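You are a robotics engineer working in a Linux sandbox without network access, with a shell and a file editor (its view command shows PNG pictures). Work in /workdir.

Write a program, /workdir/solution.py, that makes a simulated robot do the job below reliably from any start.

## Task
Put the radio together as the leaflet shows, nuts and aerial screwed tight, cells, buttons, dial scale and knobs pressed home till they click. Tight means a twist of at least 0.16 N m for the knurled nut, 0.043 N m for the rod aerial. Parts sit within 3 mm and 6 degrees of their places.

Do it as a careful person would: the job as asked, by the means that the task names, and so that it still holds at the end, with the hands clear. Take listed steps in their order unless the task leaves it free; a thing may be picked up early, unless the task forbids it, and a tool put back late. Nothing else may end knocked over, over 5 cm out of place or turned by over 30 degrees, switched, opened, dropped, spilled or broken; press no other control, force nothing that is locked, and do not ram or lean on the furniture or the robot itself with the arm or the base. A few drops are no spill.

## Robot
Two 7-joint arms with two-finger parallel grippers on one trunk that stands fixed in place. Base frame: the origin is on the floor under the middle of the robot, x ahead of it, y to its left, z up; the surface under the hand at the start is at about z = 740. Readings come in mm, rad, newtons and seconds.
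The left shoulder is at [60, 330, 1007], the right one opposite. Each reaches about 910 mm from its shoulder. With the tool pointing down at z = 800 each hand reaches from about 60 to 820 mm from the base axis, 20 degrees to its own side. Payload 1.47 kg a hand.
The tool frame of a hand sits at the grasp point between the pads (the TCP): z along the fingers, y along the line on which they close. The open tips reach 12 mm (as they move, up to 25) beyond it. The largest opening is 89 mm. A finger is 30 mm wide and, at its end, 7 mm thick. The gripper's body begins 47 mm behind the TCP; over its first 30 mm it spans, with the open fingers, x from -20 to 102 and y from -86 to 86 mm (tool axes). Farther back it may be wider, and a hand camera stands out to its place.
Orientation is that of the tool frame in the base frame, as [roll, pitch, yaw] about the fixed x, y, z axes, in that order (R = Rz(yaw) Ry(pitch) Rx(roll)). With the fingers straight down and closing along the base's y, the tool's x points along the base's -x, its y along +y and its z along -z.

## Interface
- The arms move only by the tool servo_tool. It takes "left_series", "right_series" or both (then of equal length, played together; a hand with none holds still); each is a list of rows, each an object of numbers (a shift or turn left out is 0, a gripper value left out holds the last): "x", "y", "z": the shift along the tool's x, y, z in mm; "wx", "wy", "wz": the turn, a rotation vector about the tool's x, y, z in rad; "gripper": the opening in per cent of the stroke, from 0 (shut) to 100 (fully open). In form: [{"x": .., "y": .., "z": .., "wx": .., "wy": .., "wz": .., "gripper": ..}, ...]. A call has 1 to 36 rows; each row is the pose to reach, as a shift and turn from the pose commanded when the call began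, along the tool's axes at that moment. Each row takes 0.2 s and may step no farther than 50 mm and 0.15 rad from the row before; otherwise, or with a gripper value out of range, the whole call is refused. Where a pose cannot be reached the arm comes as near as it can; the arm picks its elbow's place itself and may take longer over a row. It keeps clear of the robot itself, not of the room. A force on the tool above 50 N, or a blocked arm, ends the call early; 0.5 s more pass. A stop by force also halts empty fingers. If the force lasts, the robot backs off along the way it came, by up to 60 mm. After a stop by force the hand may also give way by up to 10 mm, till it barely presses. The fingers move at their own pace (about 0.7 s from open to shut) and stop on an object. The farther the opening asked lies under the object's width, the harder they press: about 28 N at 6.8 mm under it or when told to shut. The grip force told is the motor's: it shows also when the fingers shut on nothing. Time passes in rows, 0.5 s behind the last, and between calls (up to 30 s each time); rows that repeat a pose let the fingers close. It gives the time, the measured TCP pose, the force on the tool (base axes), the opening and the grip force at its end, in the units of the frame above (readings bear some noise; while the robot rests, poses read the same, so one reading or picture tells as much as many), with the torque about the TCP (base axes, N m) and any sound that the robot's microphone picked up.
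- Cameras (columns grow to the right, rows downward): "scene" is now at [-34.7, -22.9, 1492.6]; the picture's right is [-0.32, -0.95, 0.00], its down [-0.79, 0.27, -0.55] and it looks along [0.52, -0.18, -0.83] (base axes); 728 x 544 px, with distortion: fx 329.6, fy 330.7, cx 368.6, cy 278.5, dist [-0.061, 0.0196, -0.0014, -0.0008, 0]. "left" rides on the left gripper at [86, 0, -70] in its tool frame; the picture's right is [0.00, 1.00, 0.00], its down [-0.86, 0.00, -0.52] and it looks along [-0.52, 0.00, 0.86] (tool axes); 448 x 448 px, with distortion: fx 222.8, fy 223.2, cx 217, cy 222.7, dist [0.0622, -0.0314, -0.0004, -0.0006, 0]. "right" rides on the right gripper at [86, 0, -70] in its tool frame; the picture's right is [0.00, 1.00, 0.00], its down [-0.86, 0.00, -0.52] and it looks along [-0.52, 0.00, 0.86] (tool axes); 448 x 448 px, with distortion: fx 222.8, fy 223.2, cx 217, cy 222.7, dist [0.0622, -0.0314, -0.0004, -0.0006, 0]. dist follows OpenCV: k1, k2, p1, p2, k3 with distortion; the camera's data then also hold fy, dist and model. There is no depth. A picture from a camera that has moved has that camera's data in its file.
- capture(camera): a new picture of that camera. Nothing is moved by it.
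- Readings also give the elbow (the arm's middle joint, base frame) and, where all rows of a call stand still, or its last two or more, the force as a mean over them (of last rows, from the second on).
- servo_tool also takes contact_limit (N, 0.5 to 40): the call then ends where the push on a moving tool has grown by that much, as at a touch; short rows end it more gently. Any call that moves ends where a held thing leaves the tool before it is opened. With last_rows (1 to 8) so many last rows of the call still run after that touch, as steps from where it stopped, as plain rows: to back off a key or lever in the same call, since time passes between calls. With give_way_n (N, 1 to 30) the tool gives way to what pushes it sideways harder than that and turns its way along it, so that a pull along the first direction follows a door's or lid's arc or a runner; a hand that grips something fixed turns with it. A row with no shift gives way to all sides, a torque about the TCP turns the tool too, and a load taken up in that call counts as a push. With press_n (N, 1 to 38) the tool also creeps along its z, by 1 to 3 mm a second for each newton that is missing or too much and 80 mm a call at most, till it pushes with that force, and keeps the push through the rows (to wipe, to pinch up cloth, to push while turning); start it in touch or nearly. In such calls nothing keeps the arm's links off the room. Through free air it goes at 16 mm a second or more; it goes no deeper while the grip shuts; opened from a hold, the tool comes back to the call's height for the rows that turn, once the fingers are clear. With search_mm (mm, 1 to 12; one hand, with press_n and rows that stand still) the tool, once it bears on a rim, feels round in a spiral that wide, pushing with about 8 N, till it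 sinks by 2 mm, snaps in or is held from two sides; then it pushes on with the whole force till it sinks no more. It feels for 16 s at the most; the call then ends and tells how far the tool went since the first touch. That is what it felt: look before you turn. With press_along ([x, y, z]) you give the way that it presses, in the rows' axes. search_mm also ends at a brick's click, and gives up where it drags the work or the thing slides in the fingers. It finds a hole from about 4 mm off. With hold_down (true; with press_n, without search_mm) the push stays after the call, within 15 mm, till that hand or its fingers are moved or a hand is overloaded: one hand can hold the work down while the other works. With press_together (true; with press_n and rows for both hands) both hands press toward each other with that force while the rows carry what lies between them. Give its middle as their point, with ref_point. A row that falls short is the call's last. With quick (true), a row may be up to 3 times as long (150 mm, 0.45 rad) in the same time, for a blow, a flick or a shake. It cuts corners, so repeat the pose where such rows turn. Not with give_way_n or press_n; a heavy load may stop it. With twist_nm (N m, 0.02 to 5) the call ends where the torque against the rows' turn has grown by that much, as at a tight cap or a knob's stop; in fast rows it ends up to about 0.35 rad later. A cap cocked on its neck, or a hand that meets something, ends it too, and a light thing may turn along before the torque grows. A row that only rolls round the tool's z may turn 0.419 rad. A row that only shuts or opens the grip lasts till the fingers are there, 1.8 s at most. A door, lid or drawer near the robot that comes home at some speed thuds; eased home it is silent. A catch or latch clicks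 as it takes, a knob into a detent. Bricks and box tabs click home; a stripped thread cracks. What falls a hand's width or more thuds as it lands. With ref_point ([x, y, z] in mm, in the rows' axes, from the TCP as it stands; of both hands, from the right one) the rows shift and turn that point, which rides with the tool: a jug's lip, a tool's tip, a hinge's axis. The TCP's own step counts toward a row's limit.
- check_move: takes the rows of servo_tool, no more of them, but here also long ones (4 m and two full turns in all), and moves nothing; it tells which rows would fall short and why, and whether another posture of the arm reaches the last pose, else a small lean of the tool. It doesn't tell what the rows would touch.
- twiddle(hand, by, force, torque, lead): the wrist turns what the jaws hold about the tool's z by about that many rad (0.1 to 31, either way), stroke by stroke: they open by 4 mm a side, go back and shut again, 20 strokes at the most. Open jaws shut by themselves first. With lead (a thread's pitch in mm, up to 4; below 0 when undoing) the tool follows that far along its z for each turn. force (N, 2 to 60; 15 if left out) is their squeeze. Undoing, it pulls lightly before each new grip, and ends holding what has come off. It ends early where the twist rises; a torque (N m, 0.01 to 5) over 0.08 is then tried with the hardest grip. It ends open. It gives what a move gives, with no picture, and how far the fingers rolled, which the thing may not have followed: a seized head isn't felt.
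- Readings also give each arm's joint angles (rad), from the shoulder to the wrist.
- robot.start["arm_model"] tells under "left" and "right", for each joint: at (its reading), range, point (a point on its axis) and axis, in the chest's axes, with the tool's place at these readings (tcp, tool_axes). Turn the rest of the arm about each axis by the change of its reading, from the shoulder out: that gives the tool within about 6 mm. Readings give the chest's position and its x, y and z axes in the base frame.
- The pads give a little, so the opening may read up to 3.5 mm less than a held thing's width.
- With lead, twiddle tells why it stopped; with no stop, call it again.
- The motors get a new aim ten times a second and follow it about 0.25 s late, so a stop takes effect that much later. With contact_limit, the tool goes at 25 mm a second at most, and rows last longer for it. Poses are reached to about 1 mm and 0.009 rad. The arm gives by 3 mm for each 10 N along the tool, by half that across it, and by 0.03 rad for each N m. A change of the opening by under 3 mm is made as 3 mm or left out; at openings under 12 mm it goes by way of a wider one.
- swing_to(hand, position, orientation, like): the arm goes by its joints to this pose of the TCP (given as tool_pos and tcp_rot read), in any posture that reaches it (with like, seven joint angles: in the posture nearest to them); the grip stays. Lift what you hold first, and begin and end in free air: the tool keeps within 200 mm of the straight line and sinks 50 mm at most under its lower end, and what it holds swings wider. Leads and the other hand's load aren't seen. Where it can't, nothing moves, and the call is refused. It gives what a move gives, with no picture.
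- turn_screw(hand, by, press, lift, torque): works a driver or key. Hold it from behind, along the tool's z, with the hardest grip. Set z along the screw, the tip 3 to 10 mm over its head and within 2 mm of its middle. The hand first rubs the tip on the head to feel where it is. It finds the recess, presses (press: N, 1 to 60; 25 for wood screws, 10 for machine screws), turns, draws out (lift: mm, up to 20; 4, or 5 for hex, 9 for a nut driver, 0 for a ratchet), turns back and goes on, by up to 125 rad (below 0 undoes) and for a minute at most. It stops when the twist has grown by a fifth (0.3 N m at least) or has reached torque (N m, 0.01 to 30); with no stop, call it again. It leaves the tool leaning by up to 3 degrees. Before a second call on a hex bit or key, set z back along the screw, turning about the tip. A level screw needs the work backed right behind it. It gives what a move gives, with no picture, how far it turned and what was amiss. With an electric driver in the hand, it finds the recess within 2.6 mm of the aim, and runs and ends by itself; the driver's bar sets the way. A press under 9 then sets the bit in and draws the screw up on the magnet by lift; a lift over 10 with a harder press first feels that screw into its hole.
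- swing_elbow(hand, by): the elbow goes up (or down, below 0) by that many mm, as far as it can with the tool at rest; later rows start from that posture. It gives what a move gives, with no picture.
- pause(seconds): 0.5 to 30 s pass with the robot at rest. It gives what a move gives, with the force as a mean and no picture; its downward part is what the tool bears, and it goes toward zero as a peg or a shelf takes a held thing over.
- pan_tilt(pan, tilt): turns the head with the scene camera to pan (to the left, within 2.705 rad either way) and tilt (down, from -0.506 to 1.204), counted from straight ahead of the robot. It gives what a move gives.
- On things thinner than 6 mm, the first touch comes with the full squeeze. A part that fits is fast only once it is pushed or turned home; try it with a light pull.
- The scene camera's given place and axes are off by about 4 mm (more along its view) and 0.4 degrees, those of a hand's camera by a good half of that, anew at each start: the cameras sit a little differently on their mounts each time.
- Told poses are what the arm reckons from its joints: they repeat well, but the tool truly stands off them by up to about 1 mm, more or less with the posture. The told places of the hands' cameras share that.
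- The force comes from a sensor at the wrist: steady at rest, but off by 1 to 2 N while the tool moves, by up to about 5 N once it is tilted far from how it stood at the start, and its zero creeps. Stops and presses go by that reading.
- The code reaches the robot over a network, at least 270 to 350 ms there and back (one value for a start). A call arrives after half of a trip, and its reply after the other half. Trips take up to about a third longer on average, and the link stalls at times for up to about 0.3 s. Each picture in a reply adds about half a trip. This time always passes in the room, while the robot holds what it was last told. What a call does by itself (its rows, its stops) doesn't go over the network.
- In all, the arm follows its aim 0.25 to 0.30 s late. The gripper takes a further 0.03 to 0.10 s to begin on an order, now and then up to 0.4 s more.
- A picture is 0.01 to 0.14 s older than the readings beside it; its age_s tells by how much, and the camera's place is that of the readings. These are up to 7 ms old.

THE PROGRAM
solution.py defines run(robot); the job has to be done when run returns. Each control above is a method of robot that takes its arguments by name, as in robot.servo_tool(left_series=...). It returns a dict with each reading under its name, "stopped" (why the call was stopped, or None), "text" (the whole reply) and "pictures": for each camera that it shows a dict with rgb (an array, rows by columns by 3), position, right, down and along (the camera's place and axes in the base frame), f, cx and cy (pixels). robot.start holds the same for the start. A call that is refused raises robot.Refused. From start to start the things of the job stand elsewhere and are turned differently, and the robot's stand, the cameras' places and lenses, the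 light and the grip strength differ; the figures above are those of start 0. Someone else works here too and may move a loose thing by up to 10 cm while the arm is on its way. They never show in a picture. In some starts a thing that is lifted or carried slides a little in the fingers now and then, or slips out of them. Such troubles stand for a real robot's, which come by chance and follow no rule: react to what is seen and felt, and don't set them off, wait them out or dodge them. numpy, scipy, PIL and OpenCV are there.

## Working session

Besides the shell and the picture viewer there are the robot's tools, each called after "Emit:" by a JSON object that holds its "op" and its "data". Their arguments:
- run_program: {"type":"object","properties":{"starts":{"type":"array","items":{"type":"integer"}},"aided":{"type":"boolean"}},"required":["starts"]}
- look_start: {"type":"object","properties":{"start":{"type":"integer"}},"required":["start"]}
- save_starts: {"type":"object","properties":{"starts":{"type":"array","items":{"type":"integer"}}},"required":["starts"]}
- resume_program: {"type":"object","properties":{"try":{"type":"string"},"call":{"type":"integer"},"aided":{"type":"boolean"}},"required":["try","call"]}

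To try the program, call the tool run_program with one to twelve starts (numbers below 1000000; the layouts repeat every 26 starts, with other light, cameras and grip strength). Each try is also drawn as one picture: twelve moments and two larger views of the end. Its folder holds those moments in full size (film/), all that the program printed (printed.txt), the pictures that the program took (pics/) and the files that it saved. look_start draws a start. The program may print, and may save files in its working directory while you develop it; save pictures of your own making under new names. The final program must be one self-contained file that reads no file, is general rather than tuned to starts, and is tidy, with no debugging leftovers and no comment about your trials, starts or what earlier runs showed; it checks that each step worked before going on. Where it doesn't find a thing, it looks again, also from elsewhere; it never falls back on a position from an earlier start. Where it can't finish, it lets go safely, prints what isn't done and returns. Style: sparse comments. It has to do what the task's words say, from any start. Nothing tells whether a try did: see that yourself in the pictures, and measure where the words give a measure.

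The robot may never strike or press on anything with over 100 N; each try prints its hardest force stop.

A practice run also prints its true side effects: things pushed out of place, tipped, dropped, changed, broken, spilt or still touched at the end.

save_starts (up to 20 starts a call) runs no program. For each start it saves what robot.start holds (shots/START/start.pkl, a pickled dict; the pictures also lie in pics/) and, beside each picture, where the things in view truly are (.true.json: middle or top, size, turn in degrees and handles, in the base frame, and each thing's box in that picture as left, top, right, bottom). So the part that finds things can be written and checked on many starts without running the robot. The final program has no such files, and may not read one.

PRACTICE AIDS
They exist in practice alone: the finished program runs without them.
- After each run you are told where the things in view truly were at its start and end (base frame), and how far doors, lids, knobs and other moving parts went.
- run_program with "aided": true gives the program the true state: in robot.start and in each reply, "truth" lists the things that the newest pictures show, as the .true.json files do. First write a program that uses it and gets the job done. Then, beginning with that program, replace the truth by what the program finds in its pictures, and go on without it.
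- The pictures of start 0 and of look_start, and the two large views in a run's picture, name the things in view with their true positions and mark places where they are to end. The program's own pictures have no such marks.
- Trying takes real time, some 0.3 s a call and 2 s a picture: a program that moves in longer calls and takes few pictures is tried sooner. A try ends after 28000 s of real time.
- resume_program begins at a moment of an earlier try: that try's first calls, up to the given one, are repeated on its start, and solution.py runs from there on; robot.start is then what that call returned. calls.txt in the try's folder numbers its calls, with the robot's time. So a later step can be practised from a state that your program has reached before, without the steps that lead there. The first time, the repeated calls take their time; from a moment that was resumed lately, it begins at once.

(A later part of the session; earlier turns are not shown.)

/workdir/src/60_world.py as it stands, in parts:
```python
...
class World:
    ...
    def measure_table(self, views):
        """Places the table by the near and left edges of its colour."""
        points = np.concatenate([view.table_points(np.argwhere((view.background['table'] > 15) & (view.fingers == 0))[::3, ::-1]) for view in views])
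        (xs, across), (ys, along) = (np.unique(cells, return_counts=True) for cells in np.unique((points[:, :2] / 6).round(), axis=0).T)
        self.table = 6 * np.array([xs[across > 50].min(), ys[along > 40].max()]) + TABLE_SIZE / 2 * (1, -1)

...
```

```bash
cd /workdir && cat src/10_base.py src/15_colour.py src/20_shape.py
```

```text
import collections
import functools
import itertools

import cv2
import numpy as np
from numpy.linalg import inv
from scipy.spatial import ConvexHull
from scipy.spatial.transform import Rotation

# Millimetres and radians throughout; a pose is a 4 x 4 matrix.
X, Y, Z = np.eye(3)
DEG = np.pi / 180


def unit(v):
    return v / np.maximum(np.linalg.norm(v, axis=-1, keepdims=True), 1e-12)


def rot(vector):
    return Rotation.from_rotvec(vector).as_matrix()


def rotvec(R):
    return Rotation.from_matrix(R).as_rotvec()


def pose(p=(0, 0, 0), R=np.eye(3)):
    T = np.eye(4)
    T[:3, :3], T[:3, 3] = R, p
    return T


def turn(axis, degrees):
    return pose(R=rot(axis * degrees * DEG))


def apply(T, points):
    return np.asarray(points, float) @ T[:3, :3].T + T[:3, 3]


def shifted(T, by):
    return pose(by) @ T


def nudged(T, step):
    """T shifted by step[:3] and turned by step[3:] about its own origin, in the outer axes."""
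    return pose(T[:3, 3] + step[:3], rot(step[3:]) @ T[:3, :3])


def step_between(A, B):
    return np.r_[B[:3, 3] - A[:3, 3], rotvec(B[:3, :3] @ A[:3, :3].T)]


def gap(A, B):
    """Distance in mm and angle in degrees between two poses."""
    step = step_between(A, B)
    return np.linalg.norm(step[:3]), np.linalg.norm(step[3:]) / DEG


def align(a, b):
    """The shortest turn that takes direction a to direction b."""
    axis = np.cross(a, b)
    if np.linalg.norm(axis) < 1e-9:
        return np.eye(3) if a @ b > 0 else rot(np.pi * unit(np.cross(a, X if abs(a[0]) < 0.9 else Y)))
    return rot(unit(axis) * np.arctan2(np.linalg.norm(axis), a @ b))


def heading(v):
    return np.arctan2(v[1], v[0]) / DEG

# Colours relative to the table top, as logarithms: brightness, red and blue over green; then their spreads
# in brightness, saturation and hue.
COLOURS = {
    'table': (-0.08, 0, 0, 0.27, 0.035, 0.025), 'wood': (-0.08, 0.3, -0.16, 0.22, 0.05, 0.035), 'paper': (0, 0.13, 0.09, 0.45, 0.07, 0.07),
    'grey': (-0.38, 0.1, 0.15, 0.35, 0.03, 0.03), 'dark': (-1.05, 0.11, 0.13, 0.33, 0.05, 0.06), 'steel': (-0.15, 0.11, 0.11, 0.45, 0.04, 0.05),
    'light': (-0.08, 0.1, 0.15, 0.36, 0.03, 0.03), 'iron': (-0.65, 0.09, 0.11, 0.4, 0.05, 0.08), 'red': (-0.47, 1.02, 0.04, 0.3, 0.26, 0.08),
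    'yellow': (-0.1, 0.26, -0.81, 0.4, 0.25, 0.05), 'blue': (-0.43, -0.24, 0.6, 0.28, 0.2, 0.06), 'navy': (-0.76, -0.16, 0.67, 0.28, 0.17, 0.08),
    'brass': (-0.45, 0.29, -0.65, 0.38, 0.14, 0.055), 'copper': (-0.6, 0.64, -0.49, 0.36, 0.2, 0.06), 'cream': (0.22, 0.15, 0.02, 0.2, 0.025, 0.025),
    'ivory': (0.2, 0.16, -0.15, 0.3, 0.06, 0.04), 'maroon': (-1.05, 0.72, -0.02, 0.38, 0.19, 0.07), 'olive': (-0.35, 0.1, -0.05, 0.3, 0.05, 0.04),
    'brown': (-0.47, 0.42, -0.07, 0.2, 0.08, 0.045), 'amber': (-0.65, 0.47, -0.4, 0.33, 0.18, 0.08), 'green': (-0.95, -0.2, -0.3, 0.35, 0.16, 0.18),
    'chrome': (-0.2, 0.15, 0, 0.45, 0.13, 0.07)}
NEUTRAL = np.array([0.1, 0.14])
MATERIALS = [*COLOURS, 'plain', 'rough']



# ---------------------------------------------------------------- shapes

def box(x0, x1, y0, y1, z0, z1):
    return np.array(list(itertools.product((x0, x1), (y0, y1), (z0, z1))), float)


def slab(x, y, z0, z1, at=(0, 0)):
    return box(at[0] - x / 2, at[0] + x / 2, at[1] - y / 2, at[1] + y / 2, z0, z1)


def lathe(*profile, at=(0, 0), sides=32):
    """A convex body of revolution about z from (radius, height) pairs."""
    a = (np.arange(sides) + 0.5) * 2 * np.pi / sides
    return np.concatenate([np.c_[at[0] + r * np.cos(a), at[1] + r * np.sin(a), np.full(sides, z)] for r, z in profile])


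def disc(r, z0, z1, at=(0, 0), sides=32):
    return lathe((r, z0), (r, z1), at=at, sides=sides)


def outline(x, y, r, steps=6):
    corners = ((1, 1), (-1, 1), (-1, -1), (1, -1))
    return np.array([(sx * (x / 2 - r) + r * np.cos(a), sy * (y / 2 - r) + r * np.sin(a))
                     for k, (sx, sy) in enumerate(corners) for a in (k + np.arange(steps + 1) / steps) * np.pi / 2])


def extrude(points, z0, z1):
    return np.concatenate([np.c_[points, np.full(len(points), z)] for z in (z0, z1)])


class Shape:
    """A union of convex solids, each given as (corner points, material), with samples of its edges and faces."""

    def __init__(self, solids, spacing=2.0):
        self.solids = solids
        self.corners = np.concatenate([points for points, _ in solids])
        planes, edges, faces, first = [], [], [], 0
        for points, material in solids:
            hull = ConvexHull(points)
            equations = hull.equations
            planes.append(equations[np.unique(equations.round(4) + 0.0, axis=0, return_index=True)[1]])
            colour = MATERIALS.index(material)
            for i, triangle in enumerate(hull.simplices):
                faces.append((*(triangle + first), *equations[i, :3], colour))
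                for k, j in enumerate(hull.neighbors[i]):
                    if j > i and material != 'rough' and equations[i, :3] @ equations[j, :3] < 0.9999:
                        edges.append((*(np.delete(triangle, k) + first), *equations[i, :3], *equations[j, :3], colour))
            first += len(points)
        self.planes = np.concatenate(planes)
        self.starts = np.cumsum([0] + [len(p) for p in planes[:-1]])
        self._sample_edges(np.reshape(edges, (-1, 9)), spacing)
        self._sample_faces(np.array(faces), spacing)
        self.low, self.high = self.corners.min(0), self.corners.max(0)
        self.middle = (self.low + self.high) / 2
        self.radius = np.linalg.norm(self.corners - self.middle, axis=1).max()

    def _sample_edges(self, edges, spacing):
        ends = edges[:, :2].astype(int)
        length = np.linalg.norm(np.subtract(*self.corners[ends.T]), axis=1)
        count = np.where(length < 0.35, 0, np.maximum(np.round(length / spacing), 1)).astype(int)
        edge = np.repeat(np.arange(len(edges)), count)
        share = (np.arange(len(edge)) - np.repeat(np.cumsum(count) - count, count) + 0.5) / count[edge]
        a, b = self.corners[ends[edge].T]
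        at, n1, n2 = a + (b - a) * share[:, None], edges[edge, 2:5], edges[edge, 5:8]
        crease = (n1 * n2).sum(1) < 0.85
        out = unit(n1 + n2)
        beside = [self.distance(at + 0.12 * unit(n - m * (n * m).sum(1)[:, None]) - 0.03 * m) < 0 for n, m in ((n1, n2), (n2, n1))]
        free = self.distance(at + 0.2 * out) > 0
        keep = (self.distance(at) > -0.02) & ~(crease & free & (beside[0] | beside[1]))
        keep &= free | (self.distance(at + 0.2 * unit(n1 - n2)) > 0.02) | (self.distance(at + 0.2 * unit(n2 - n1)) > 0.02)
        self.edge_ends, self.edge_share = ends[edge][keep], share[keep]
        self.edge, self.along, self.n1, self.n2 = at[keep], unit(b - a)[keep], n1[keep], n2[keep]
        self.crease, self.edge_length = crease[keep], (length / np.maximum(count, 1))[edge][keep]

    def _sample_faces(self, faces, spacing):
        a, b, c = self.corners[faces[:, :3].astype(int).T]
        area = np.cumsum(np.linalg.norm(np.cross(b - a, c - a), axis=1) / 2)
        n = int(area[-1] / spacing ** 2) + 1
        k = np.arange(n) + 0.5
        face = np.searchsorted(area, k / n * area[-1])
        u, v = (k * 0.7548777 % 1)[:, None], (k * 0.5698403 % 1)[:, None]
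        u, v = np.where(u + v > 1, 1 - u, u), np.where(u + v > 1, 1 - v, v)
        at, normal = a[face] + u * (b - a)[face] + v * (c - a)[face], faces[face, 3:6]
        keep = np.flatnonzero(self.distance(at + 0.03 * normal) > 0)
        keep = keep[np.argsort(keep * 0.618034 % 1)]
        self.face, self.normal, self.material = at[keep], normal[keep], faces[face[keep], 6].astype(int)
        self.area = area[-1] * len(keep) / n

    def distance(self, points):
        """A lower bound of each point's distance from the shape; below zero inside it."""
        heights = np.asarray(points, np.float32) @ self.planes[:, :3].T.astype(np.float32) + self.planes[:, 3].astype(np.float32)
        return np.maximum.reduceat(heights, self.starts, axis=1).min(1)

    def hides(self, points, eye):
        """Which points are hidden from the eye by this shape."""
        normals, offsets = self.planes[:, :3].T.astype(np.float32), self.planes[:, 3].astype(np.float32) + 0.12
        here = points.astype(np.float32) @ normals + offsets
        slope = eye.astype(np.float32) @ normals + offsets - here
        t = -here / np.where(np.abs(slope) < 1e-6, 1e-6, slope)
        enter = np.maximum.reduceat(np.where(slope <= -1e-6, t, 0), self.starts, axis=1)
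        leave = np.minimum.reduceat(np.where(slope > -1e-6, t, 1), self.starts, axis=1)
        return (np.maximum(enter, 0) < np.minimum(leave, 1)).any(1)

    def edges_seen(self, eye):
        to_eye = unit(eye - self.edge)
        f1, f2 = (to_eye * self.n1).sum(1), (to_eye * self.n2).sum(1)
        seen = np.flatnonzero((f1 * f2 < 0) | self.crease & (np.maximum(f1, f2) > 0))
        return seen[~self.hides(self.edge[seen], eye)]
```

```bash
cd /workdir && sed -i "s/view.background\['table'\] > 15/view.on_table > 4.6/" src/60_world.py && cat src/30_parts.py src/40_arm.py
```

```text
# ---------------------------------------------------------------- the kit
# A part's frame has x along its length, y toward the radio's back and z up as it rests on the table.

TABLE, TABLE_SIZE = 740.0, np.array([803, 1287])
SIDES = (-1, 1)
CELL_XS, STUD_XS, STEM_XS = (-53, 0, 53), (-75, 75), (-54, -28, -2)
DIAL_REST = slab(44, 14, 8, 16, (14, -36))


def moved(T, solids):
    return [(apply(T, points), material) for points, material in solids]


def frame(x, y, wall, z0, z1, at):
    return [slab(wall, y, z0, z1, (at[0] + s * (x - wall) / 2, at[1])) for s in SIDES] + \
           [slab(x - 2 * wall, wall, z0, z1, (at[0], at[1] + s * (y - wall) / 2)) for s in SIDES]


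def chassis_solids():
    grey = [np.r_[extrude(outline(169, 83, 6), 6, 9.5), extrude(outline(166, 80, 4.5), 9.5, 11)], *frame(28, 17, 1.6, 11, 15, (-42, 1))]
    marks = []
    for s in SIDES:
        grey += [slab(2.3, 16, 11, 36.5, (s * 79.5, 25)), slab(2.2, 16, 11, 51.6, (s * 26.5, 25))]
        grey += [slab(2.2, 2.6, 51.6, 63.5, (s * 26.5, 25 + t * 6.7)) for t in SIDES]
        for x, y, reach, depth, slot, top in ((-38, -34, 32, 9.7, 3.3, 42), (40, -28, 31, 8.3, 2.1, 37.5), (38, -3, 25, 8.3, 2.1, 37.5)):
            grey += [slab(6, (depth - slot) / 2, 11, top, (x + s * (reach - 3), y + t * (depth + slot) / 4)) for t in SIDES]
            grey.append(slab(2.5, slot, 11, top, (x + s * (reach - 1.25), y)))
    for x in CELL_XS:
        grey += [slab(6.7, 1.8, 11, 23.5, (x + s * 17.5, 25 + t * 14.2)) for s in SIDES for t in SIDES]
        marks += frame(34.4, 13.8, 1.9, 11, 11.15, (x - 0.8, 24.9))
    return [(extrude(outline(178, 92, 10), 0, 6), 'grey'), *((solid, 'grey') for solid in grey), *((mark, 'plain') for mark in marks),
            *((lathe((2.9, 11), (2.9, 111.5), (1.9, 113), at=(x, 0), sides=16), 'steel') for x in STUD_XS)]


def cabinet_solids():
    outer, inner = outline(178, 92, 10), outline(170.6, 84.6, 6.3)
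    return [*((extrude(np.array([outer[k - 1], outer[k], inner[k], inner[k - 1]]), 0, 88), 'maroon') for k in range(len(outer))),
            (box(-76, 76, -46.3, -46, 7.5, 80.5), 'olive')]


def panel_solids():
    solids = [(extrude(outline(178, 92, 10), 5.2, 9.2), 'cream'), (slab(160, 74, 0, 5.2), 'rough'), (slab(73.3, 23.3, 9.2, 20, (0, -28)), 'dark'),
              (disc(6.6, 9.2, 10, (44, 29)), 'steel'), (lathe((2, 9.2), (2, 17.5), (1, 19), at=(44, 29), sides=16), 'steel')]
    for x, colour in zip(STEM_XS, ('red', 'yellow', 'blue')):
        solids += [(slab(20, 16, 9.2, 9.35, (x, 29)), colour), (lathe((2.2, 9.2), (2.2, 15), (1.2, 16.5), at=(x, 29), sides=16), 'dark')]
    for s in SIDES:
        solids += [(disc(3.2, 9.2, 9.35, (s * 75, 0), 16), 'plain'), (disc(5.6, 9.2, 9.8, (s * 60, -28)), 'steel'),
                   (lathe((3, 9.2), (3, 18.5), (2, 20), at=(s * 60, -28), sides=16), 'steel')]
    return solids


def handle_solids():
    solids = [(slab(73.3, 15.8, 31.7, 36.7), 'brown')]
    for s in SIDES:
        solids += [(slab(38, 16.2, 0, 4, (s * 67, 0)), 'steel'), (disc(3.25, 4, 4.15, (s * 75, 0), 16), 'plain'),
                   (np.array([(s * x, y, z) for x, z in ((48, 0), (50, 4), (35.2, 32), (32.7, 32)) for y in (-8.1, 8.1)]), 'steel')]
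    return solids


def board_solids(width, height, colour):
    return [(slab(width, 1.6, 0, height), colour), (box(7 - width / 2, width / 2 - 7, -9.5, -0.8, 20, height - 20), 'rough')]


def tray_solids():
    rough = [slab(18, 4, 8, 13, (x, y)) for x in (-102, -19, 64) for y in (8, 35.5)] + [slab(22, 3, 8, 11, (-93, y)) for y in (-27, -47)]
    rough += [slab(8, 11, 8, 40, (x, 85)) for x in (-130, -72)] + [slab(48, 10, 8, 22, (-14, 87)), slab(60, 10, 8, 22, (62, 87))]
    return [(slab(289, 235, 0.5, 8), 'wood'), *((solid, 'rough') for solid in (DIAL_REST, disc(2.5, 8, 16, (122, 88), 8), *rough))]


def button_solids(colour):
    return [(lathe((7.85, 0), (7.85, 12), (7.3, 12.6)), colour)]


LYING = turn(Y, 90)
SOLIDS = {
    'chassis': chassis_solids(), 'cabinet': cabinet_solids(), 'panel': panel_solids(), 'handle': handle_solids(), 'tray': tray_solids(),
    'leaflet': moved(turn(X, -29), [(box(-210, 210, 0, 1.5, 1, 300), 'paper')]),
    'transformer': [(slab(23.8, 12.6, 0, 21.8), 'iron'), (slab(13.6, 13.1, 5.8, 16), 'yellow')],
    'speaker': [(disc(12.95, 12.6, 20.35), 'dark'), (slab(57.8, 57.8, 0, 2.65), 'steel'), (lathe((21.9, 2.65), (12.8, 12.6)), 'steel'), (disc(26.7, -0.15, 0), 'dark')],
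    'amplifier': board_solids(44, 70, 'amber'), 'tuner': board_solids(56, 60, 'green'),
    'cell': moved(LYING, [(disc(12.35, -24.7, 9.7), 'navy'), (disc(12.5, 9.7, 22.7), 'red'), (disc(3.6, 22.7, 24.7, sides=16), 'steel')]),
    'rod': moved(LYING, [(disc(6.15, -23.35, 23.35, sides=24), 'copper'), (disc(5, -50, 50, sides=24), 'dark')]),
    'nut': [(disc(6.55, 0, 4.1, sides=24), 'brass'), (disc(10.85, 4.1, 12.9), 'brass'), *((disc(3, z, z + 0.1, sides=16), 'plain') for z in (-0.1, 12.9))],
    'red button': button_solids('red'), 'yellow button': button_solids('yellow'), 'blue button': button_solids('blue'),
    'dial scale': [(slab(68, 18.1, 0, 3.5), 'ivory'), (slab(68, 1.7, 3.5, 3.65), 'plain'), (box(6.5, 8, -8.9, 8.9, 3.5, 3.8), 'red')],
    'volume knob': [(lathe((10.72, 0), (10.72, 14), (9.35, 15.9)), 'dark')],
    'tuning knob': [(lathe((13.72, 0), (13.72, 14.1), (12.2, 16)), 'light')],
    'aerial': [(lathe((4.2, 101.4), (4.2, 106.6), (3.2, 108.6), sides=16), 'dark'),
               *((disc(r, z0, z1, sides=16), 'chrome') for r, z0, z1 in ((6.7, 0, 10.2), (4.5, 10.2, 95.3), (3.1, 95.3, 101.4)))]}
SOLIDS['radio'] = [(slab(178, 92, 0, 112), 'rough'), (slab(156, 16, 112, 135), 'rough')]
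SOLIDS['case'] = [*moved(pose(6 * Z), SOLIDS['cabinet']), SOLIDS['chassis'][0], *SOLIDS['chassis'][-2:]]

COVERS = {'tray': SOLIDS['tray'][-4:], 'leaflet': moved(turn(X, -29), [(box(x, x + 43, 0, 1, z, z + 39), 'paper') for x in range(-215, 215, 43) for z in range(-2, 300, 39)])}
HOMES = {'amplifier': pose((-14, 87, 8)), 'tuner': pose((62, 87, 8)), 'aerial': pose((122, 88, 8)), 'dial scale': pose((14, -36, 16))}
BOARDS = ('amplifier', 'tuner')
FLAT = ('chassis', 'tray', 'leaflet')
CAPS = ('red button', 'yellow button', 'blue button', 'volume knob', 'tuning knob')
ROUND, ROLLERS, TWO_WAY = (*CAPS, 'nut', 'aerial'), ('cell', 'rod'), ('chassis', 'cabinet', 'dial scale')
HEADINGS = dict.fromkeys(('tray', 'leaflet', *BOARDS), (-135, -45))
DECKS = {'tray': 8, 'chassis': 11, 'panel': 9.2}
ALOFT = TABLE + 10  # ground above this is the radio
# A patch that is red, unlike its twin half a turn away: its points, the way it faces and the redness that parts the two.
TELLS = {'cabinet': (np.array([(x, 46, z) for x in range(-63, 64, 14) for z in range(20, 71, 10)]), Y, 0.26),
         'dial scale': (np.array([(7.25, y, 3.8) for y in np.linspace(-7, 7, 60)]), Z, 0.38)}
# Components on a board's front that tell which way round it is: x, z and colour.
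COMPONENTS = {'amplifier': ((0, 35, 'navy'), (-11, 46, 'navy'), (11, 24, 'copper')),
              'tuner': ((5.5, 35.5, 'navy'), (-5.5, 35.5, 'copper'), (-16.5, 24.5, 'copper'), (16.5, 35.5, 'dark'))}
# The ways in which a part can lie on the table, each as its direction that then points up.
UPS = {'transformer': (Z, X, -X, Y, -Y), 'speaker': (Z, -Z, np.array([0, 0.74, -0.67])), 'amplifier': (Y, -Y), 'tuner': (Y, -Y),
       'cell': (Z, X), 'rod': (Z,), 'cabinet': (Z, Y, -Y), 'panel': (Z,), 'handle': (Z, Y, -Y, -Z), 'dial scale': (Z, -Z), 'aerial': (X, -X),
       **dict.fromkeys((*CAPS, 'nut'), (Z, X, -X, -Z))}


@functools.lru_cache(None)
def shape_of(kind):
    size = np.ptp(np.concatenate([points for points, _ in SOLIDS[kind]]), axis=0).max()
    return Shape(SOLIDS[kind], max(1.2, size / 60))


def fingertip(opening):
    """How far the fingers reach beyond the tool's point."""
    return np.sqrt(55 ** 2 - (opening / 2 - 9) ** 2) - 30.04


@functools.lru_cache(None)
def fingers(opening):
    pad, tip, knuckle = opening / 2, fingertip(opening), 58 + 0.32 * opening
    profiles = ((15.2, ((pad, tip), (pad + 7, tip), (pad + 7, tip - 12), (pad, tip - 12))),
                (15.6, ((pad, tip - 11), (pad + 12, tip - 11), (pad + 14, tip - 44), (pad, tip - 44))),
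                (12, ((pad, tip - 42), (pad + 14, tip - 42), (pad + 28, tip - 48), (knuckle, tip - 59), (knuckle, -77), (20, -77), (min(pad, 20), -47))))
    return Shape([(np.array([(x, s * y, z) for y, z in profile for x in (-half, half)]), 'rough') for s in SIDES for half, profile in profiles], 3.0)


WRIST = Shape([(solid, 'rough') for solid in (
    np.r_[box(-20, 29, -52, 52, -47, -77), box(-21, 38, -53, 53, -77, -100)], slab(76, 106, -145, -90), disc(45, -260, -145, sides=16), box(-58, -33, -18, 18, -120, -80),
    np.array([(x, y, z) for x, z in ((102, -77), (84, -62), (72, -72), (38, -115), (38, -128), (92, -90)) for y in (-20, 20)]))], 7.0)


# ---------------------------------------------------------------- arms

DOWN = np.diag([1.0, -1, -1])
MOUNT = pose((86, 0, -70), np.array([[0, -0.8558, -0.5173], [1, 0, 0], [0, -0.5173, 0.8558]]))
STROKE = 88.8
ROW_KEYS = ('x', 'y', 'z', 'wx', 'wy', 'wz')


class Trouble(Exception):
    """A step did not work out and has to be looked at again."""


class Refusal(Trouble):
    """The robot would not make a move."""


class Stuck(Trouble):
    """The part between the fingers is fast to the radio."""


def tool_pose(p, azimuth=0, pitch=0):
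    """Fingers down, the camera toward the azimuth, and the fingers pitched that way."""
    return pose(p) @ turn(Z, azimuth) @ turn(Y, -pitch) @ pose(R=DOWN)


def between(A, B, step=10.0, angle=0.1):
    """The poses of a straight move, without the first."""
    move = step_between(A, B)
    n = max(1, int(np.ceil(max(np.linalg.norm(move[:3]) / step, np.linalg.norm(move[3:]) / angle))))
    return [nudged(A, move * (i + 1) / n) for i in range(n)]


class Arm:
    def __init__(self, robot, side):
        self.robot, self.side = robot, side
        start = robot.start
        model, chest = start['arm_model'][side], pose(start['chest position'], np.transpose(start['chest axes']))
        self.axes, self.points = unit(np.array(model['axis']) @ chest[:3, :3].T), apply(chest, model['point'])
        self.at, self.limits = np.array(model['at']), np.transpose(model['range'])
        self.tool_at = chest @ pose(model['tcp'], rot(rotvec(np.transpose(model['tool_axes']))))
        self.shoulder = self.points[0]
        self.mount, self.cast, self.eyes = np.eye(4), None, []
        self.read(start)
        self.aim = self.tool

    def read(self, reply):
        self.joints = np.array(reply[self.side + '_joint angles'])
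        self.tool = pose(reply[self.side + '_tool_pos'], Rotation.from_euler('xyz', reply[self.side + '_tcp_rot']).as_matrix())
        self.force, self.width = np.array(reply[self.side + '_force']), reply[self.side + '_gripper_width']
        self.squeeze = reply[self.side + '_grasp_force']
        return reply

    def forward(self, joints):
        """Tool poses, joint axes and points on them, for rows of joint angles."""
        R, p, axes, points = np.tile(np.eye(3), (len(joints), 1, 1)), np.zeros((len(joints), 3)), [], []
        for axis, point, angle in zip(self.axes, self.points, (joints - self.at).T):
            axes.append(R @ axis)
            points.append(R @ point + p)
            R = R @ rot(angle[:, None] * axis)
            p = points[-1] - R @ point
        moved = np.tile(np.eye(4), (len(joints), 1, 1))
        moved[:, :3, :3], moved[:, :3, 3] = R, p
        return moved @ self.tool_at, np.stack(axes, 1), np.stack(points, 1)

    def solve(self, targets, near=None, slack=0.15):
        """Elbow-up joint angles for tool poses, and how strained each posture is (inf: out of reach)."""
        targets = np.reshape(targets, (-1, 4, 4))
        rest, pull = np.array([0, 0.3, 0, 1.8, 0, 1.0, 0]), np.array([0.05, 0.3, 1, 0.3, 1, 0.3, 0.1]) ** 2
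        low, high = self.limits[0] + 0.3, self.limits[1] - 0.3
        low[3], low[5] = 0.65, -0.8
        q = np.tile(rest if near is None else near, (len(targets), 1))
        if near is None:
            wrist = targets[:, :3, 3] - 247 * targets[:, :3, 2] - self.shoulder
            q[:, 0] = np.arctan2(wrist[:, 1], wrist[:, 0]) * np.sign(self.axes[0, 2])
            tool, axes, _ = self.forward(q)
            a, b = tool[:, :3, 0], targets[:, :3, 0] + targets[:, :3, 2] * (targets[:, 2, 0] / (1 - targets[:, 2, 2] + 1e-6))[:, None]
            q[:, 6] = np.arctan2((np.cross(a, b) * axes[:, 6]).sum(1), (a * b).sum(1))
        for _ in range(30):
            tool, axes, points = self.forward(q)
            miss = np.c_[targets[:, :3, 3] - tool[:, :3, 3], 200 * rotvec(targets[:, :3, :3] @ tool[:, :3, :3].transpose(0, 2, 1))]
            Jt = np.concatenate([np.cross(axes, tool[:, None, :3, 3] - points), 200 * axes], 2)
            over = q - np.clip(q, low, high)
            stiffness = pull + 100 * (over != 0) + 2 + 0.3 * (miss ** 2).sum(1, keepdims=True)
            H = Jt @ Jt.transpose(0, 2, 1) + stiffness[:, None] * np.eye(7)
            step = np.linalg.solve(H, Jt @ miss[..., None] - (pull * (q - rest) + 100 * over)[..., None])[..., 0]
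            q = q + step / np.maximum(np.abs(step).max(1, keepdims=True) / 0.35, 1)
        strain = (pull * (q - rest) ** 2).sum(1) + 30 * (over ** 2).sum(1)
        wrist = targets[:, :3, 3] - 247 * targets[:, :3, 2]
        apart = (np.linalg.norm(wrist[:, :2] - self.shoulder[:2] * (1, -1), axis=1) > 240) & (wrist[:, 0] > 120)
        return q, np.where(apart & (np.linalg.norm(miss, axis=1) < 1.5) & (np.abs(over).max(1) < slack), strain, np.inf)

    def call(self, name, **arguments):
        """A call after which the commanded pose is only known from the reading."""
        try:
            reply = self.read(getattr(self.robot, name)(**arguments))
        except self.robot.Refused as refusal:
            raise Refusal(f'the {self.side} arm refused to move: {refusal}')
        self.aim = self.tool
        return reply

    def servo(self, poses, opening=None, **options):
        """Plays tool poses as rows and returns the last reply."""
        for first in range(0, len(poses), 36):
            chunk, back = poses[first:first + 36], inv(self.aim)
            rows = [dict(zip(ROW_KEYS, step_between(np.eye(4), back @ T).tolist())) for T in chunk]
            if opening is not None:
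                rows[0]['gripper'] = float(np.clip(100 * opening / STROKE, 0, 100))
            reply = self.call('servo_tool', **{self.side + '_series': rows}, **options)
            if reply['stopped']:
                break
            if 'press_n' not in options and gap(self.tool, chunk[-1])[0] < 2.5:
                self.aim = chunk[-1]
        return reply

    def swing(self, target, like):
        reply = self.call('swing_to', hand=self.side, position=target[:3, 3].tolist(), like=like.tolist(),
                          orientation=Rotation.from_matrix(target[:3, :3]).as_euler('xyz').tolist())
        if gap(self.tool, target)[0] < 2.5:
            self.aim = target
        return reply
```

```bash
cd /workdir && cat src/50_vision.py
```

```text
# ---------------------------------------------------------------- seeing

RANDOM = np.random.default_rng(0)
OPPONENTS = np.float32([[0.4, 1, 0], [0.45, -1, -1], [0.15, 0, 1]])


class Thing:
    def __init__(self, kind, T=None, shape=None):
        self.kind, self.shape, self.pose = kind, shape or shape_of(kind), T
        self.mounted, self.quality, self.seat = False, 0.0, None

    @property
    def middle(self):
        return apply(self.pose, self.shape.middle)


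def lowest(thing):
    return apply(thing.pose, thing.shape.corners)[:, 2].min()


def racked(thing):
    return thing.kind in BOARDS and thing.pose[2, 2] > 0.95


def upside_down(thing):
    return thing.pose @ pose(2 * thing.shape.middle[2] * Z) @ turn(X, 180)


def likelihood(colours, material):
    """Density of log colours under a material, which shade darkens and highlights wash out."""
    mean, spread = np.array(COLOURS[material][:3], np.float32), np.array(COLOURS[material][3:], np.float32)
    hue = mean[1:] - NEUTRAL
    along = unit(hue) if np.linalg.norm(hue) > 0.1 else np.array([1, 0])
    axes = np.array([[1, 0, 0], [0, *along], [0, -along[1], along[0]]]).T / spread
    distance = np.square((colours - mean) @ axes.astype(np.float32)) @ np.ones(3, np.float32)
    return (1 + distance / 8) ** -5.5 / (15 * spread.prod())


class View:
    """A hand camera's picture, with its edges, its colours and the pixels that are spoken for."""

    def __init__(self, arm, picture):
        self.arm, self.rgb, self.opening = arm, picture['rgb'], round(max(arm.width, 0))
        self.told = pose(picture['position'], rot(rotvec(np.transpose([picture[k] for k in ('right', 'down', 'along')]))))
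        arm.eyes.append(apply(inv(arm.tool), picture['position']))
        self.tool = self.told @ inv(pose(np.mean(arm.eyes, 0), MOUNT[:3, :3]))
        self.focal, self.centre = np.float32([picture['f'], picture['fy']]), np.float32([picture['cx'], picture['cy']])
        self.lens = [float(k) for k in picture['dist'][:4]]
        smooth = cv2.GaussianBlur(self.rgb.astype(np.float32), (0, 0), 0.6)
        root = np.sqrt(smooth / 255 + 0.02)
        self.gx, self.gy = cv2.Scharr(root, -1, 1, 0) / 32, cv2.Scharr(root, -1, 0, 1) / 32
        self.fingers = self.silhouette(fingers(self.opening).solids, self.tool, 7)
        self.fingers[381:] = 1
        self.colours = np.log((smooth / self.table_colour(smooth) + 0.06) / 1.06) @ OPPONENTS
        self.glare, self.on_table = smooth.max(2) > 240, 0.3 * likelihood(self.colours, 'table') + 0.12
        self.behind, self.maps = self.on_table, {}
        self.cover([])

    @property
    def pose(self):
        return self.told @ self.arm.mount

    def table_colour(self, image):
        """The table's colour here: the cast is the camera's own, the exposure changes from picture to picture."""
        colours = np.log(image[:256:4, ::4].reshape(-1, 3) + 1) @ OPPONENTS
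        if self.arm.cast is None:
            self.arm.cast = np.median(colours[colours[:, 1] + 0.5 * colours[:, 2] < -0.04], axis=0)
        green = colours[(np.abs(colours - self.arm.cast) < (0.6, 0.05, 0.05)).all(1)]
        brightness = np.percentile(green[:, 0], 60) if len(green) > 200 else self.arm.cast[0]
        return np.exp(np.float32([brightness, *self.arm.cast[1:]]) @ np.linalg.inv(OPPONENTS))

    def pixels(self, local):
        x, y = (local[..., k] / np.maximum(local[..., 2], 5) for k in (0, 1))
        k1, k2, p1, p2 = self.lens
        r2 = np.minimum(x * x + y * y, 2.2)
        scale = 1 + r2 * (k1 + k2 * r2) + 2 * (p1 * y + p2 * x)
        return np.stack([x * scale + p2 * r2, y * scale + p1 * r2], -1) * self.focal + self.centre

    def project(self, points):
        return self.pixels(apply(inv(self.pose), points))

    def rays(self, pixels):
        flat = (pixels - self.centre) / self.focal
        for _ in range(3):
            flat = flat + (pixels - self.pixels(np.c_[flat, np.ones(len(flat))] * 100)) / self.focal
        return np.c_[flat, np.ones(len(flat))] @ self.pose[:3, :3].T

    def table_points(self, pixels):
        rays, eye = self.rays(pixels), self.pose[:3, 3]
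        return eye + rays * (TABLE - eye[2]) / np.minimum(rays[:, 2:], -0.01)

    def draw(self, image, solids, T):
        to_camera = inv(self.pose) @ T
        for points, _ in solids:
            local = apply(to_camera, points)
            if local[:, 2].max() > 20:
                cv2.fillConvexPoly(image, cv2.convexHull(np.round(self.pixels(local)).astype(np.int32)), 1)

    def silhouette(self, solids, T, blur):
        mask = np.zeros(self.rgb.shape[:2], np.uint8)
        self.draw(mask, solids, T)
        return cv2.dilate(mask, np.ones((blur, blur)))

    def cover(self, things, afresh=True):
        """Leaves the fingers, the room and known things out of searches."""
        if afresh:
            height, width = self.fingers.shape
            room = self.arm.world.from_edge(self.table_points(np.mgrid[2:height:4, 2:width:4].reshape(2, -1).T[:, ::-1])) < 16
            self.taken = self.fingers | cv2.resize(room.reshape(height // 4, -1).astype(np.uint8), (width, height))
        mask = np.zeros_like(self.taken)
        for thing in things:
            if self.shows(thing.middle, thing.shape.radius):
                self.draw(mask, COVERS.get(thing.kind, thing.shape.solids), thing.pose)
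            if thing.kind == 'tray' and self.behind is self.on_table:
                wood, rest = (self.silhouette([solid], thing.pose, 11) for solid in thing.shape.solids[:2])
                self.behind, self.maps = self.on_table + wood * likelihood(self.colours, 'wood') / 3 + rest * likelihood(self.colours, 'dark'), {}
        self.taken |= cv2.dilate(mask, np.ones((5, 5)))

    def shows(self, point, radius=0):
        x, y, z = apply(inv(self.pose), point)
        return max(abs(x), abs(y)) < z + 1.4 * radius

    def evidence(self, material):
        """For each pixel, how much more it looks like the material than like what things lie on."""
        if material not in self.maps:
            ratio = np.log((likelihood(self.colours, material) + 0.03) / self.behind)
            self.maps = dict([*self.maps.items()][-7:] + [(material, np.clip(ratio, 2 * self.glare - 2, 2).astype(np.float32))])
        return self.maps[material]

    def blobs(self, material, radius):
        """The free pixels of a material, without areas of it that are far too large for a part of that radius."""
        mask = (self.evidence(material) > 0.7) & (self.taken == 0)
        size = int(4.5 * radius * self.focal[0] / (self.pose[2, 3] - TABLE))
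        return np.argwhere(mask & (cv2.blur(mask.astype(np.float32), (size, size)) < 0.3 + radius / 200))[:, ::-1]

    def lookup(self, image, pixels):
        """Values at pixels, and which of those are free; 0 elsewhere."""
        size = np.array(self.taken.shape[::-1])
        index = np.clip(pixels + 0.5, 0, size - 1).astype(np.int32)
        column, row = index[..., 0], index[..., 1]
        free = (column > 0) & (row > 0) & (column < size[0] - 1) & (self.taken[row, column] == 0)
        return image[row, column] * free, free

    def score(self, shape, poses, samples):
        """Colour evidence summed over what a shape would cover in each pose, and the pixels that it would cover."""
        to_camera = (inv(self.pose) @ poses).astype(np.float32)
        R, p = to_camera[:, :3, :3].transpose(0, 2, 1), to_camera[:, None, :3, 3]
        local, normal = shape.face[:samples].astype(np.float32) @ R + p, shape.normal[:samples].astype(np.float32) @ R
        area = np.maximum(-np.einsum('ijk,ijk->ij', local, normal), 0) / np.maximum(local[..., 2], 20) ** 3
        area *= self.focal.prod() * shape.area / area.shape[1]
        pixels, total, seen = self.pixels(local), 0, 0
        for k in np.unique(shape.material[:samples]):
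            if MATERIALS[k] in COLOURS:
                chosen = shape.material[:samples] == k
                values, free = self.lookup(self.evidence(MATERIALS[k]), pixels[:, chosen])
                total, seen = total + (values * area[:, chosen]).sum(1), seen + (free * area[:, chosen]).sum(1)
        return np.array([total, seen])

    def visible_edges(self, shape, T, others):
        """Indices of the edge samples that nothing hides."""
        eye = self.pose[:3, 3]
        index = shape.edges_seen(apply(inv(T), eye))
        pixels = self.project(apply(T, shape.edge[index]))
        index = index[(pixels > 3).all(1) & (pixels < (self.rgb.shape[1] - 4, 384)).all(1)]
        sight = apply(T, shape.middle) - eye
        for other, U in [(fingers(self.opening), self.tool)] + [(thing.shape, thing.pose) for thing in others]:
            offset = apply(U, other.middle) - eye
            aside = offset - sight * np.clip(offset @ sight / (sight @ sight), 0, 1)
            if len(index) and np.linalg.norm(aside) < other.radius + shape.radius:
                index = index[~other.hides(apply(inv(U) @ T, shape.edge[index]), apply(inv(U), eye))]
        return index

    def match(self, camera, points, along, window):
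        """Normals of projected edge samples, how far along them the picture's edges lie, their strength and length."""
        local = apply(inv(camera), points)
        at = self.pixels(local)
        tangent = (self.pixels(local + 0.01 * along @ camera[:3, :3]) - at) * 100
        normal, steps = unit(tangent)[:, ::-1] * (1, -1), np.arange(-window - 0.5, window + 0.6, 0.5)
        line = (at[:, None] + steps[:, None] * normal[:, None]).astype(np.float32)
        gx, gy = (cv2.remap(g, line, None, cv2.INTER_CUBIC) for g in (self.gx, self.gy))
        nx, ny = normal.T[:, :, None, None].astype(np.float32)
        across, lengthwise = np.linalg.norm(gx * nx + gy * ny, axis=2), np.linalg.norm(gx * ny - gy * nx, axis=2)
        inner = across[:, 1:-1]
        peaks = (inner >= across[:, :-2]) & (inner > across[:, 2:]) & (inner > 1.5 * lengthwise[:, 1:-1])
        merit = peaks * np.sqrt(inner) * np.exp(-1.1 * (steps[1:-1] / window) ** 2)
        best = merit.argmax(1) + 1
        a, b, c = (across[np.arange(len(best)), best + k] for k in (-1, 0, 1))
        offset = steps[best] + 0.25 * (a - c) / np.minimum(a - 2 * b + c, -1e-9)
        pull = np.c_[normal * self.focal, -(normal * (at - self.centre)).sum(1)] / local[:, 2:] @ camera[:3, :3].T
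        return pull, offset, (merit.max(1) > 0) * b * b / (b * b + 0.018 ** 2), np.minimum(np.linalg.norm(tangent, axis=1), 4)


def fit(things, views, others=(), windows=(3, 2, 1.5, 1.2), freedom=(5, 5, 5, 0.3, 0.3, 0.3), calibrate=False, sway=0.3, axes=np.eye(3)):
    """Moves the things so that their edges lie on the pictures' edges, and returns the share of each one's that does.

    The cameras may sway a little from their told places; with calibrate, their common mount is corrected too."""
    arm, first = views[0].arm, 6 * len(things) + 6
    spread = np.r_[np.tile(freedom, len(things)), np.repeat((4, 0.006) if calibrate else (1e-4, 1e-7), 3),
                   np.tile(np.repeat((sway, sway / 300), 3), len(views))]
    total, edges = np.zeros(len(spread)), {}
    for count, window in enumerate(windows):
        H, g, rows = np.diag(spread ** -2.0), -total / spread ** 2, []
        for (t, thing), (v, view) in itertools.product(enumerate(things), enumerate(views)):
            shape, T = thing.shape, thing.pose
            if count % 2 == 0:
                hiding = [other for other in (*things, *others) if other is not thing]
                edges[t, v] = view.visible_edges(shape, T, hiding) if view.shows(thing.middle, shape.radius) else []
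            index = edges[t, v]
            if len(index):
                camera, points = nudged(view.pose, total[first + 6 * v:][:6]), apply(T, shape.edge[index])
                pull, offset, strength, length = view.match(camera, points, shape.along[index] @ T[:3, :3].T * shape.edge_length[index, None], window)
                swing, R = np.cross(points - camera[:3, 3], pull), camera[:3, :3]
                J = np.c_[pull @ axes, np.cross(points - thing.middle, pull) @ axes, -pull @ R, -swing @ R, -pull, -swing]
                rows.append((t, np.r_[6 * t:6 * t + 6, first - 6:first, first + 6 * v:first + 6 * v + 6], J, offset, strength * length, length))
        step = np.zeros(len(spread))
        for _ in range(4):
            A, b = H.copy(), g.copy()
            for _, columns, J, offset, weight, _ in rows:
                weighted = J.T * (weight / (1 + ((offset - J @ step[columns]) / (0.3 * window)) ** 2))
                A[np.ix_(columns, columns)] += weighted @ J
                b[columns] += weighted @ offset
            step = np.linalg.solve(A, b)
        total += step
        for t, thing in enumerate(things):
            thing.pose = nudged(thing.pose @ pose(thing.shape.middle), (step[6 * t:6 * t + 6].reshape(2, 3) @ axes.T).ravel()) @ pose(-thing.shape.middle)
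        arm.mount = arm.mount @ nudged(np.eye(4), step[first - 6:first])
    found, whole = np.zeros(len(things)), np.full(len(things), 10.0)
    for t, columns, J, offset, weight, length in rows:
        found[t] += weight @ np.exp(-0.5 * ((offset - J @ step[columns]) / 0.6) ** 2)
        whole[t] += length.sum()
    return found / whole


def scatter(poses, shape, spread):
    """Random variations of poses, turned about the shape's middle."""
    steps = RANDOM.normal(size=(len(poses), 6)) * spread
    varied = poses.copy()
    varied[:, :3, :3] = rot(steps[:, 3:]) @ poses[:, :3, :3]
    varied[:, :3, 3] += steps[:, :3] + (poses[:, :3, :3] - varied[:, :3, :3]) @ shape.middle
    return varied


def climb(shape, poses, views, spread, rounds=7, crowd=40, samples=200):
    """Moves each pose to where the pictures' colours suit the shape best."""
    for k in range(rounds):
        tried = scatter(np.repeat(poses, crowd, 0), shape, np.asarray(spread) * 0.72 ** k)
        tried[::crowd] = poses
        merit = sum(view.score(shape, tried, samples)[0] for view in views).reshape(-1, crowd)
        best = tried.reshape(-1, crowd, 4, 4)[np.arange(len(poses))[:, None], np.argsort(-merit, axis=1)[:, :4]]
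        poses = best.mean(1)
        poses[:, :3, :3] = rot(rotvec(poses[:, :3, :3]))
        poses[:, :3, 3] += (best[..., :3, :3].mean(1) - poses[:, :3, :3]) @ shape.middle
    return poses


def colour_fit(thing, views):
    """Mean colour evidence over a thing, and the number of pixels that it rests on."""
    total, seen = sum(view.score(thing.shape, thing.pose[None], 600)[:, 0] for view in views)
    return total / (seen + 15), seen


def spill(thing, views):
    """The share of a thing's surroundings that has its main colours too, as it would have inside something larger."""
    alike, whole = 0, 10
    materials = [MATERIALS[k] for k in np.flatnonzero(np.bincount(thing.shape.material) > 0.2 * len(thing.shape.material))]
    for view in views:
        if view.shows(thing.middle, thing.shape.radius):
            mask = view.silhouette(thing.shape.solids, thing.pose, 5)
            ring = (cv2.dilate(mask, np.ones((7, 7))) > mask) & (view.taken == 0)
            alike += np.any([view.evidence(m)[ring] > 1 for m in materials if m in COLOURS], axis=0).sum()
            whole += ring.sum()
    return alike / whole


def judge(thing, views, edges):
    """How well the pictures bear out a thing's pose, from 0 to about 0.8."""
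    colour, seen = colour_fit(thing, views)
    return edges * np.clip(colour + 1, 0, 2.2) / 2.2 * seen / (seen + 40) * np.clip(1.1 - 1.5 * spill(thing, views), 0, 1)


def redness(kind, T, views):
    """Above 0 where the pictures show a part's red patch where this pose has it, below 0 where they show that it isn't there."""
    points, normal, limit = TELLS[kind]
    points, votes = apply(T, points), 0
    for view in views:
        squareness = unit(view.pose[:3, 3] - points.mean(0)) @ T[:3, :3] @ normal
        if squareness > 0.18 and view.shows(points.mean(0), 50):
            red, free = view.lookup(view.colours[..., 1], view.project(points))
            votes += min(2 * squareness, 1) * np.mean(free * np.clip(red - limit, -0.3, 0.3))
    return votes


def facing(thing, views):
    """Above 0 where the pictures show a two-way part the right way round, below 0 where they show it reversed."""
    return redness(thing.kind, thing.pose, views) - redness(thing.kind, thing.pose @ turn(Z, 180), views)


def board_way(thing, views, before):
    """The one of a bare board's four look-alike poses that has the components where they are seen, or else the one it had."""
    ends = np.eye(4), pose(Z * thing.shape.high[2]) @ turn(Y, 180)

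    def votes(T):
        facing_views = [view for view in views if unit(view.pose[:3, 3] - thing.middle) @ T[:3, 1] < -0.3 and view.shows(thing.middle)]
        return sum(view.lookup(view.evidence(colour), view.project(apply(T, box(x - 1.5, x + 1.5, -10, -8, z - 1.5, z + 1.5))))[0].mean() - 0.3
                   for view in facing_views for x, z, colour in COMPONENTS[thing.kind]) - (0 if before is None else gap(T, before)[1] / 400)

    return max((thing.pose @ end @ S for end in ends for S in spins(Z, 2)), key=votes)


def bore_down(thing, views):
    """Above 0 where the pictures show a bore in a cap's foot or none in its top, below 0 where it is the other way round."""
    votes = 0
    for view, (sign, z) in itertools.product(views, ((1, 0), (-1, thing.shape.high[2]))):
        squareness = -sign * unit(view.pose[:3, 3] - apply(thing.pose, Z * z)) @ thing.pose[:3, 2]
        if squareness > 0.35 and view.shows(thing.middle):
            core, rim = (view.lookup(view.colours[..., 0], view.project(apply(thing.pose, lathe((r, z)))))[0] for r in (1, 5.5))
            votes += sign * squareness * np.clip(np.percentile(rim, 30) - core.mean() - 0.15, -0.15, 0.15)
    return votes


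def settle(thing, views, others, tilt=0.0):
    """Fits and judges a thing that may lean by about so much, or lies flat on the ground."""
    freedom = (5, 5, 4, tilt, tilt, 0.2) if tilt else (5, 5, 0.1 if thing.shape.radius > 80 else 1, 1e-3, 1e-3, 0.2)
    if racked(thing):
        freedom = (5, 5, 0.1, 0.03, 1e-3, 0.2)
    windows = (10, 8, 6, 5, 4, 3, 2, 1.2) if thing.shape.radius > 150 else (6, 5, 4, 3, 2, 1.2) if thing.shape.radius > 35 else (4, 3, 2, 1.2)
    thing.quality = judge(thing, views, fit([thing], views, others, windows, freedom, axes=levelled(thing.pose)[:3, :3])[0])
    return thing


def resting_poses(kind, views, world, inside, count, lean):
    """Random poses that put the part on the ground under pixels of its colour: upright, or with a lean lying any way."""
    shape, material = shape_of(kind), SOLIDS[kind][0][1]
    faces = shape.face[shape.material == MATERIALS.index(material)]
    pixels = [view.blobs(material, shape.radius) for view in views]
    pixels = [p[RANDOM.integers(len(p), size=min(10 * len(p), 9000))] if len(p) else p for p in pixels]
    rays = np.concatenate([view.rays(p) for view, p in zip(views, pixels)])
    eyes = np.concatenate([np.tile(view.pose[:3, 3], (len(p), 1)) for view, p in zip(views, pixels)])
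    n = len(rays)
    if not n:
        return np.zeros((0, 4, 4))
    rests = np.array([align(up, Z) for up in (UPS[kind][0], *UPS[kind])] if lean else [np.eye(3)])
    leaning = RANDOM.normal(size=(n, 3)) * (lean, lean, 0) * (RANDOM.random((n, 1)) < 0.5)
    headings = RANDOM.uniform(*(HEADINGS.get(kind, (-180, 180)) if not lean else (-180, 180)), (n, 1))
    R = rot(leaning) @ rot(headings * DEG * Z) @ rests[RANDOM.integers(len(rests), size=n)]
    spot = np.einsum('nij,nj->ni', R, faces[RANDOM.integers(len(faces), size=n)])
    height = spot[:, 2] - (R[:, 2] @ shape.corners[::len(shape.corners) // 150 + 1].T).min(1)
    level = RANDOM.choice(world.levels(kind), n)
    at = eyes + rays * ((height + level - eyes[:, 2]) / np.minimum(rays[:, 2], -0.05))[:, None]
    agreed = sum(view.lookup(view.evidence(material), view.project(at))[0] for view in views)
    poses = np.tile(np.eye(4), (n, 1, 1))
    poses[:, :3, :3], poses[:, :3, 3] = R, at - spot
    ground = world.ground(at, kind)
    borne = (level > ground - 4) & ((level < ground + 4) | (ground > ALOFT))
    return RANDOM.permutation(poses[inside(at - spot) & (agreed > 0.7) & borne])[:count]


def search(kind, views, world, inside, others, hints=(), count=1500, keep=6, lean=0.0):
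    """Candidates for a part with their qualities, best first."""
    shape = shape_of(kind)
    poses = resting_poses(kind, views, world, inside, count, lean)
    size, upright = shape.radius, not lean and (shape.radius > 95 or kind in BOARDS)
    chosen = list(hints)
    if len(poses):
        merit = sum(view.score(shape, poses, 60)[0] for view in views)
        middles = poses[:, :3, :3] @ shape.middle + poses[:, :3, 3]
        while len(chosen) < keep + len(hints) and merit.max() > 0:
            best = merit.argmax()
            chosen.append(poses[best])
            near = np.linalg.norm(middles - middles[best], axis=1) < size
            merit[near] *= 0.6
            merit[near & (np.einsum('nij,ij->n', poses[:, :3, :3], poses[best, :3, :3]) > 2.7)] = 0
    showing = [view for view in views if any(view.shows(T[:3, 3], size) for T in chosen)]
    if not showing:
        return []
    tilt = 0 if upright else lean / 2
    poses = climb(shape, np.array(chosen), showing, (size / 6, size / 6, 8 * tilt, tilt, tilt, 0.25), *((11, 30, 500) if upright else (7, 40, 200)))
    found = []
    for T in [*hints, *poses]:
        thing = Thing(kind, T)
        if colour_fit(thing, views)[0] > -0.5 and not any(np.abs(apply(T, shape.corners) - apply(U.pose, shape.corners)).max() < 1.5 for U in found):
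            settle(thing, views, others, 0 if upright else tilt + 0.05)
            sunk = world.ground(apply(thing.pose, shape.corners), kind, thing.middle[2]) - apply(thing.pose, shape.corners)[:, 2]
            thing.quality *= np.clip(1.1 - sunk.max() / 20, 0, 1) * (sunk.max() > -22 or world.ground(thing.middle, kind) > ALOFT)
            found.append(thing)
    return sorted(found, key=lambda thing: -thing.quality)
```

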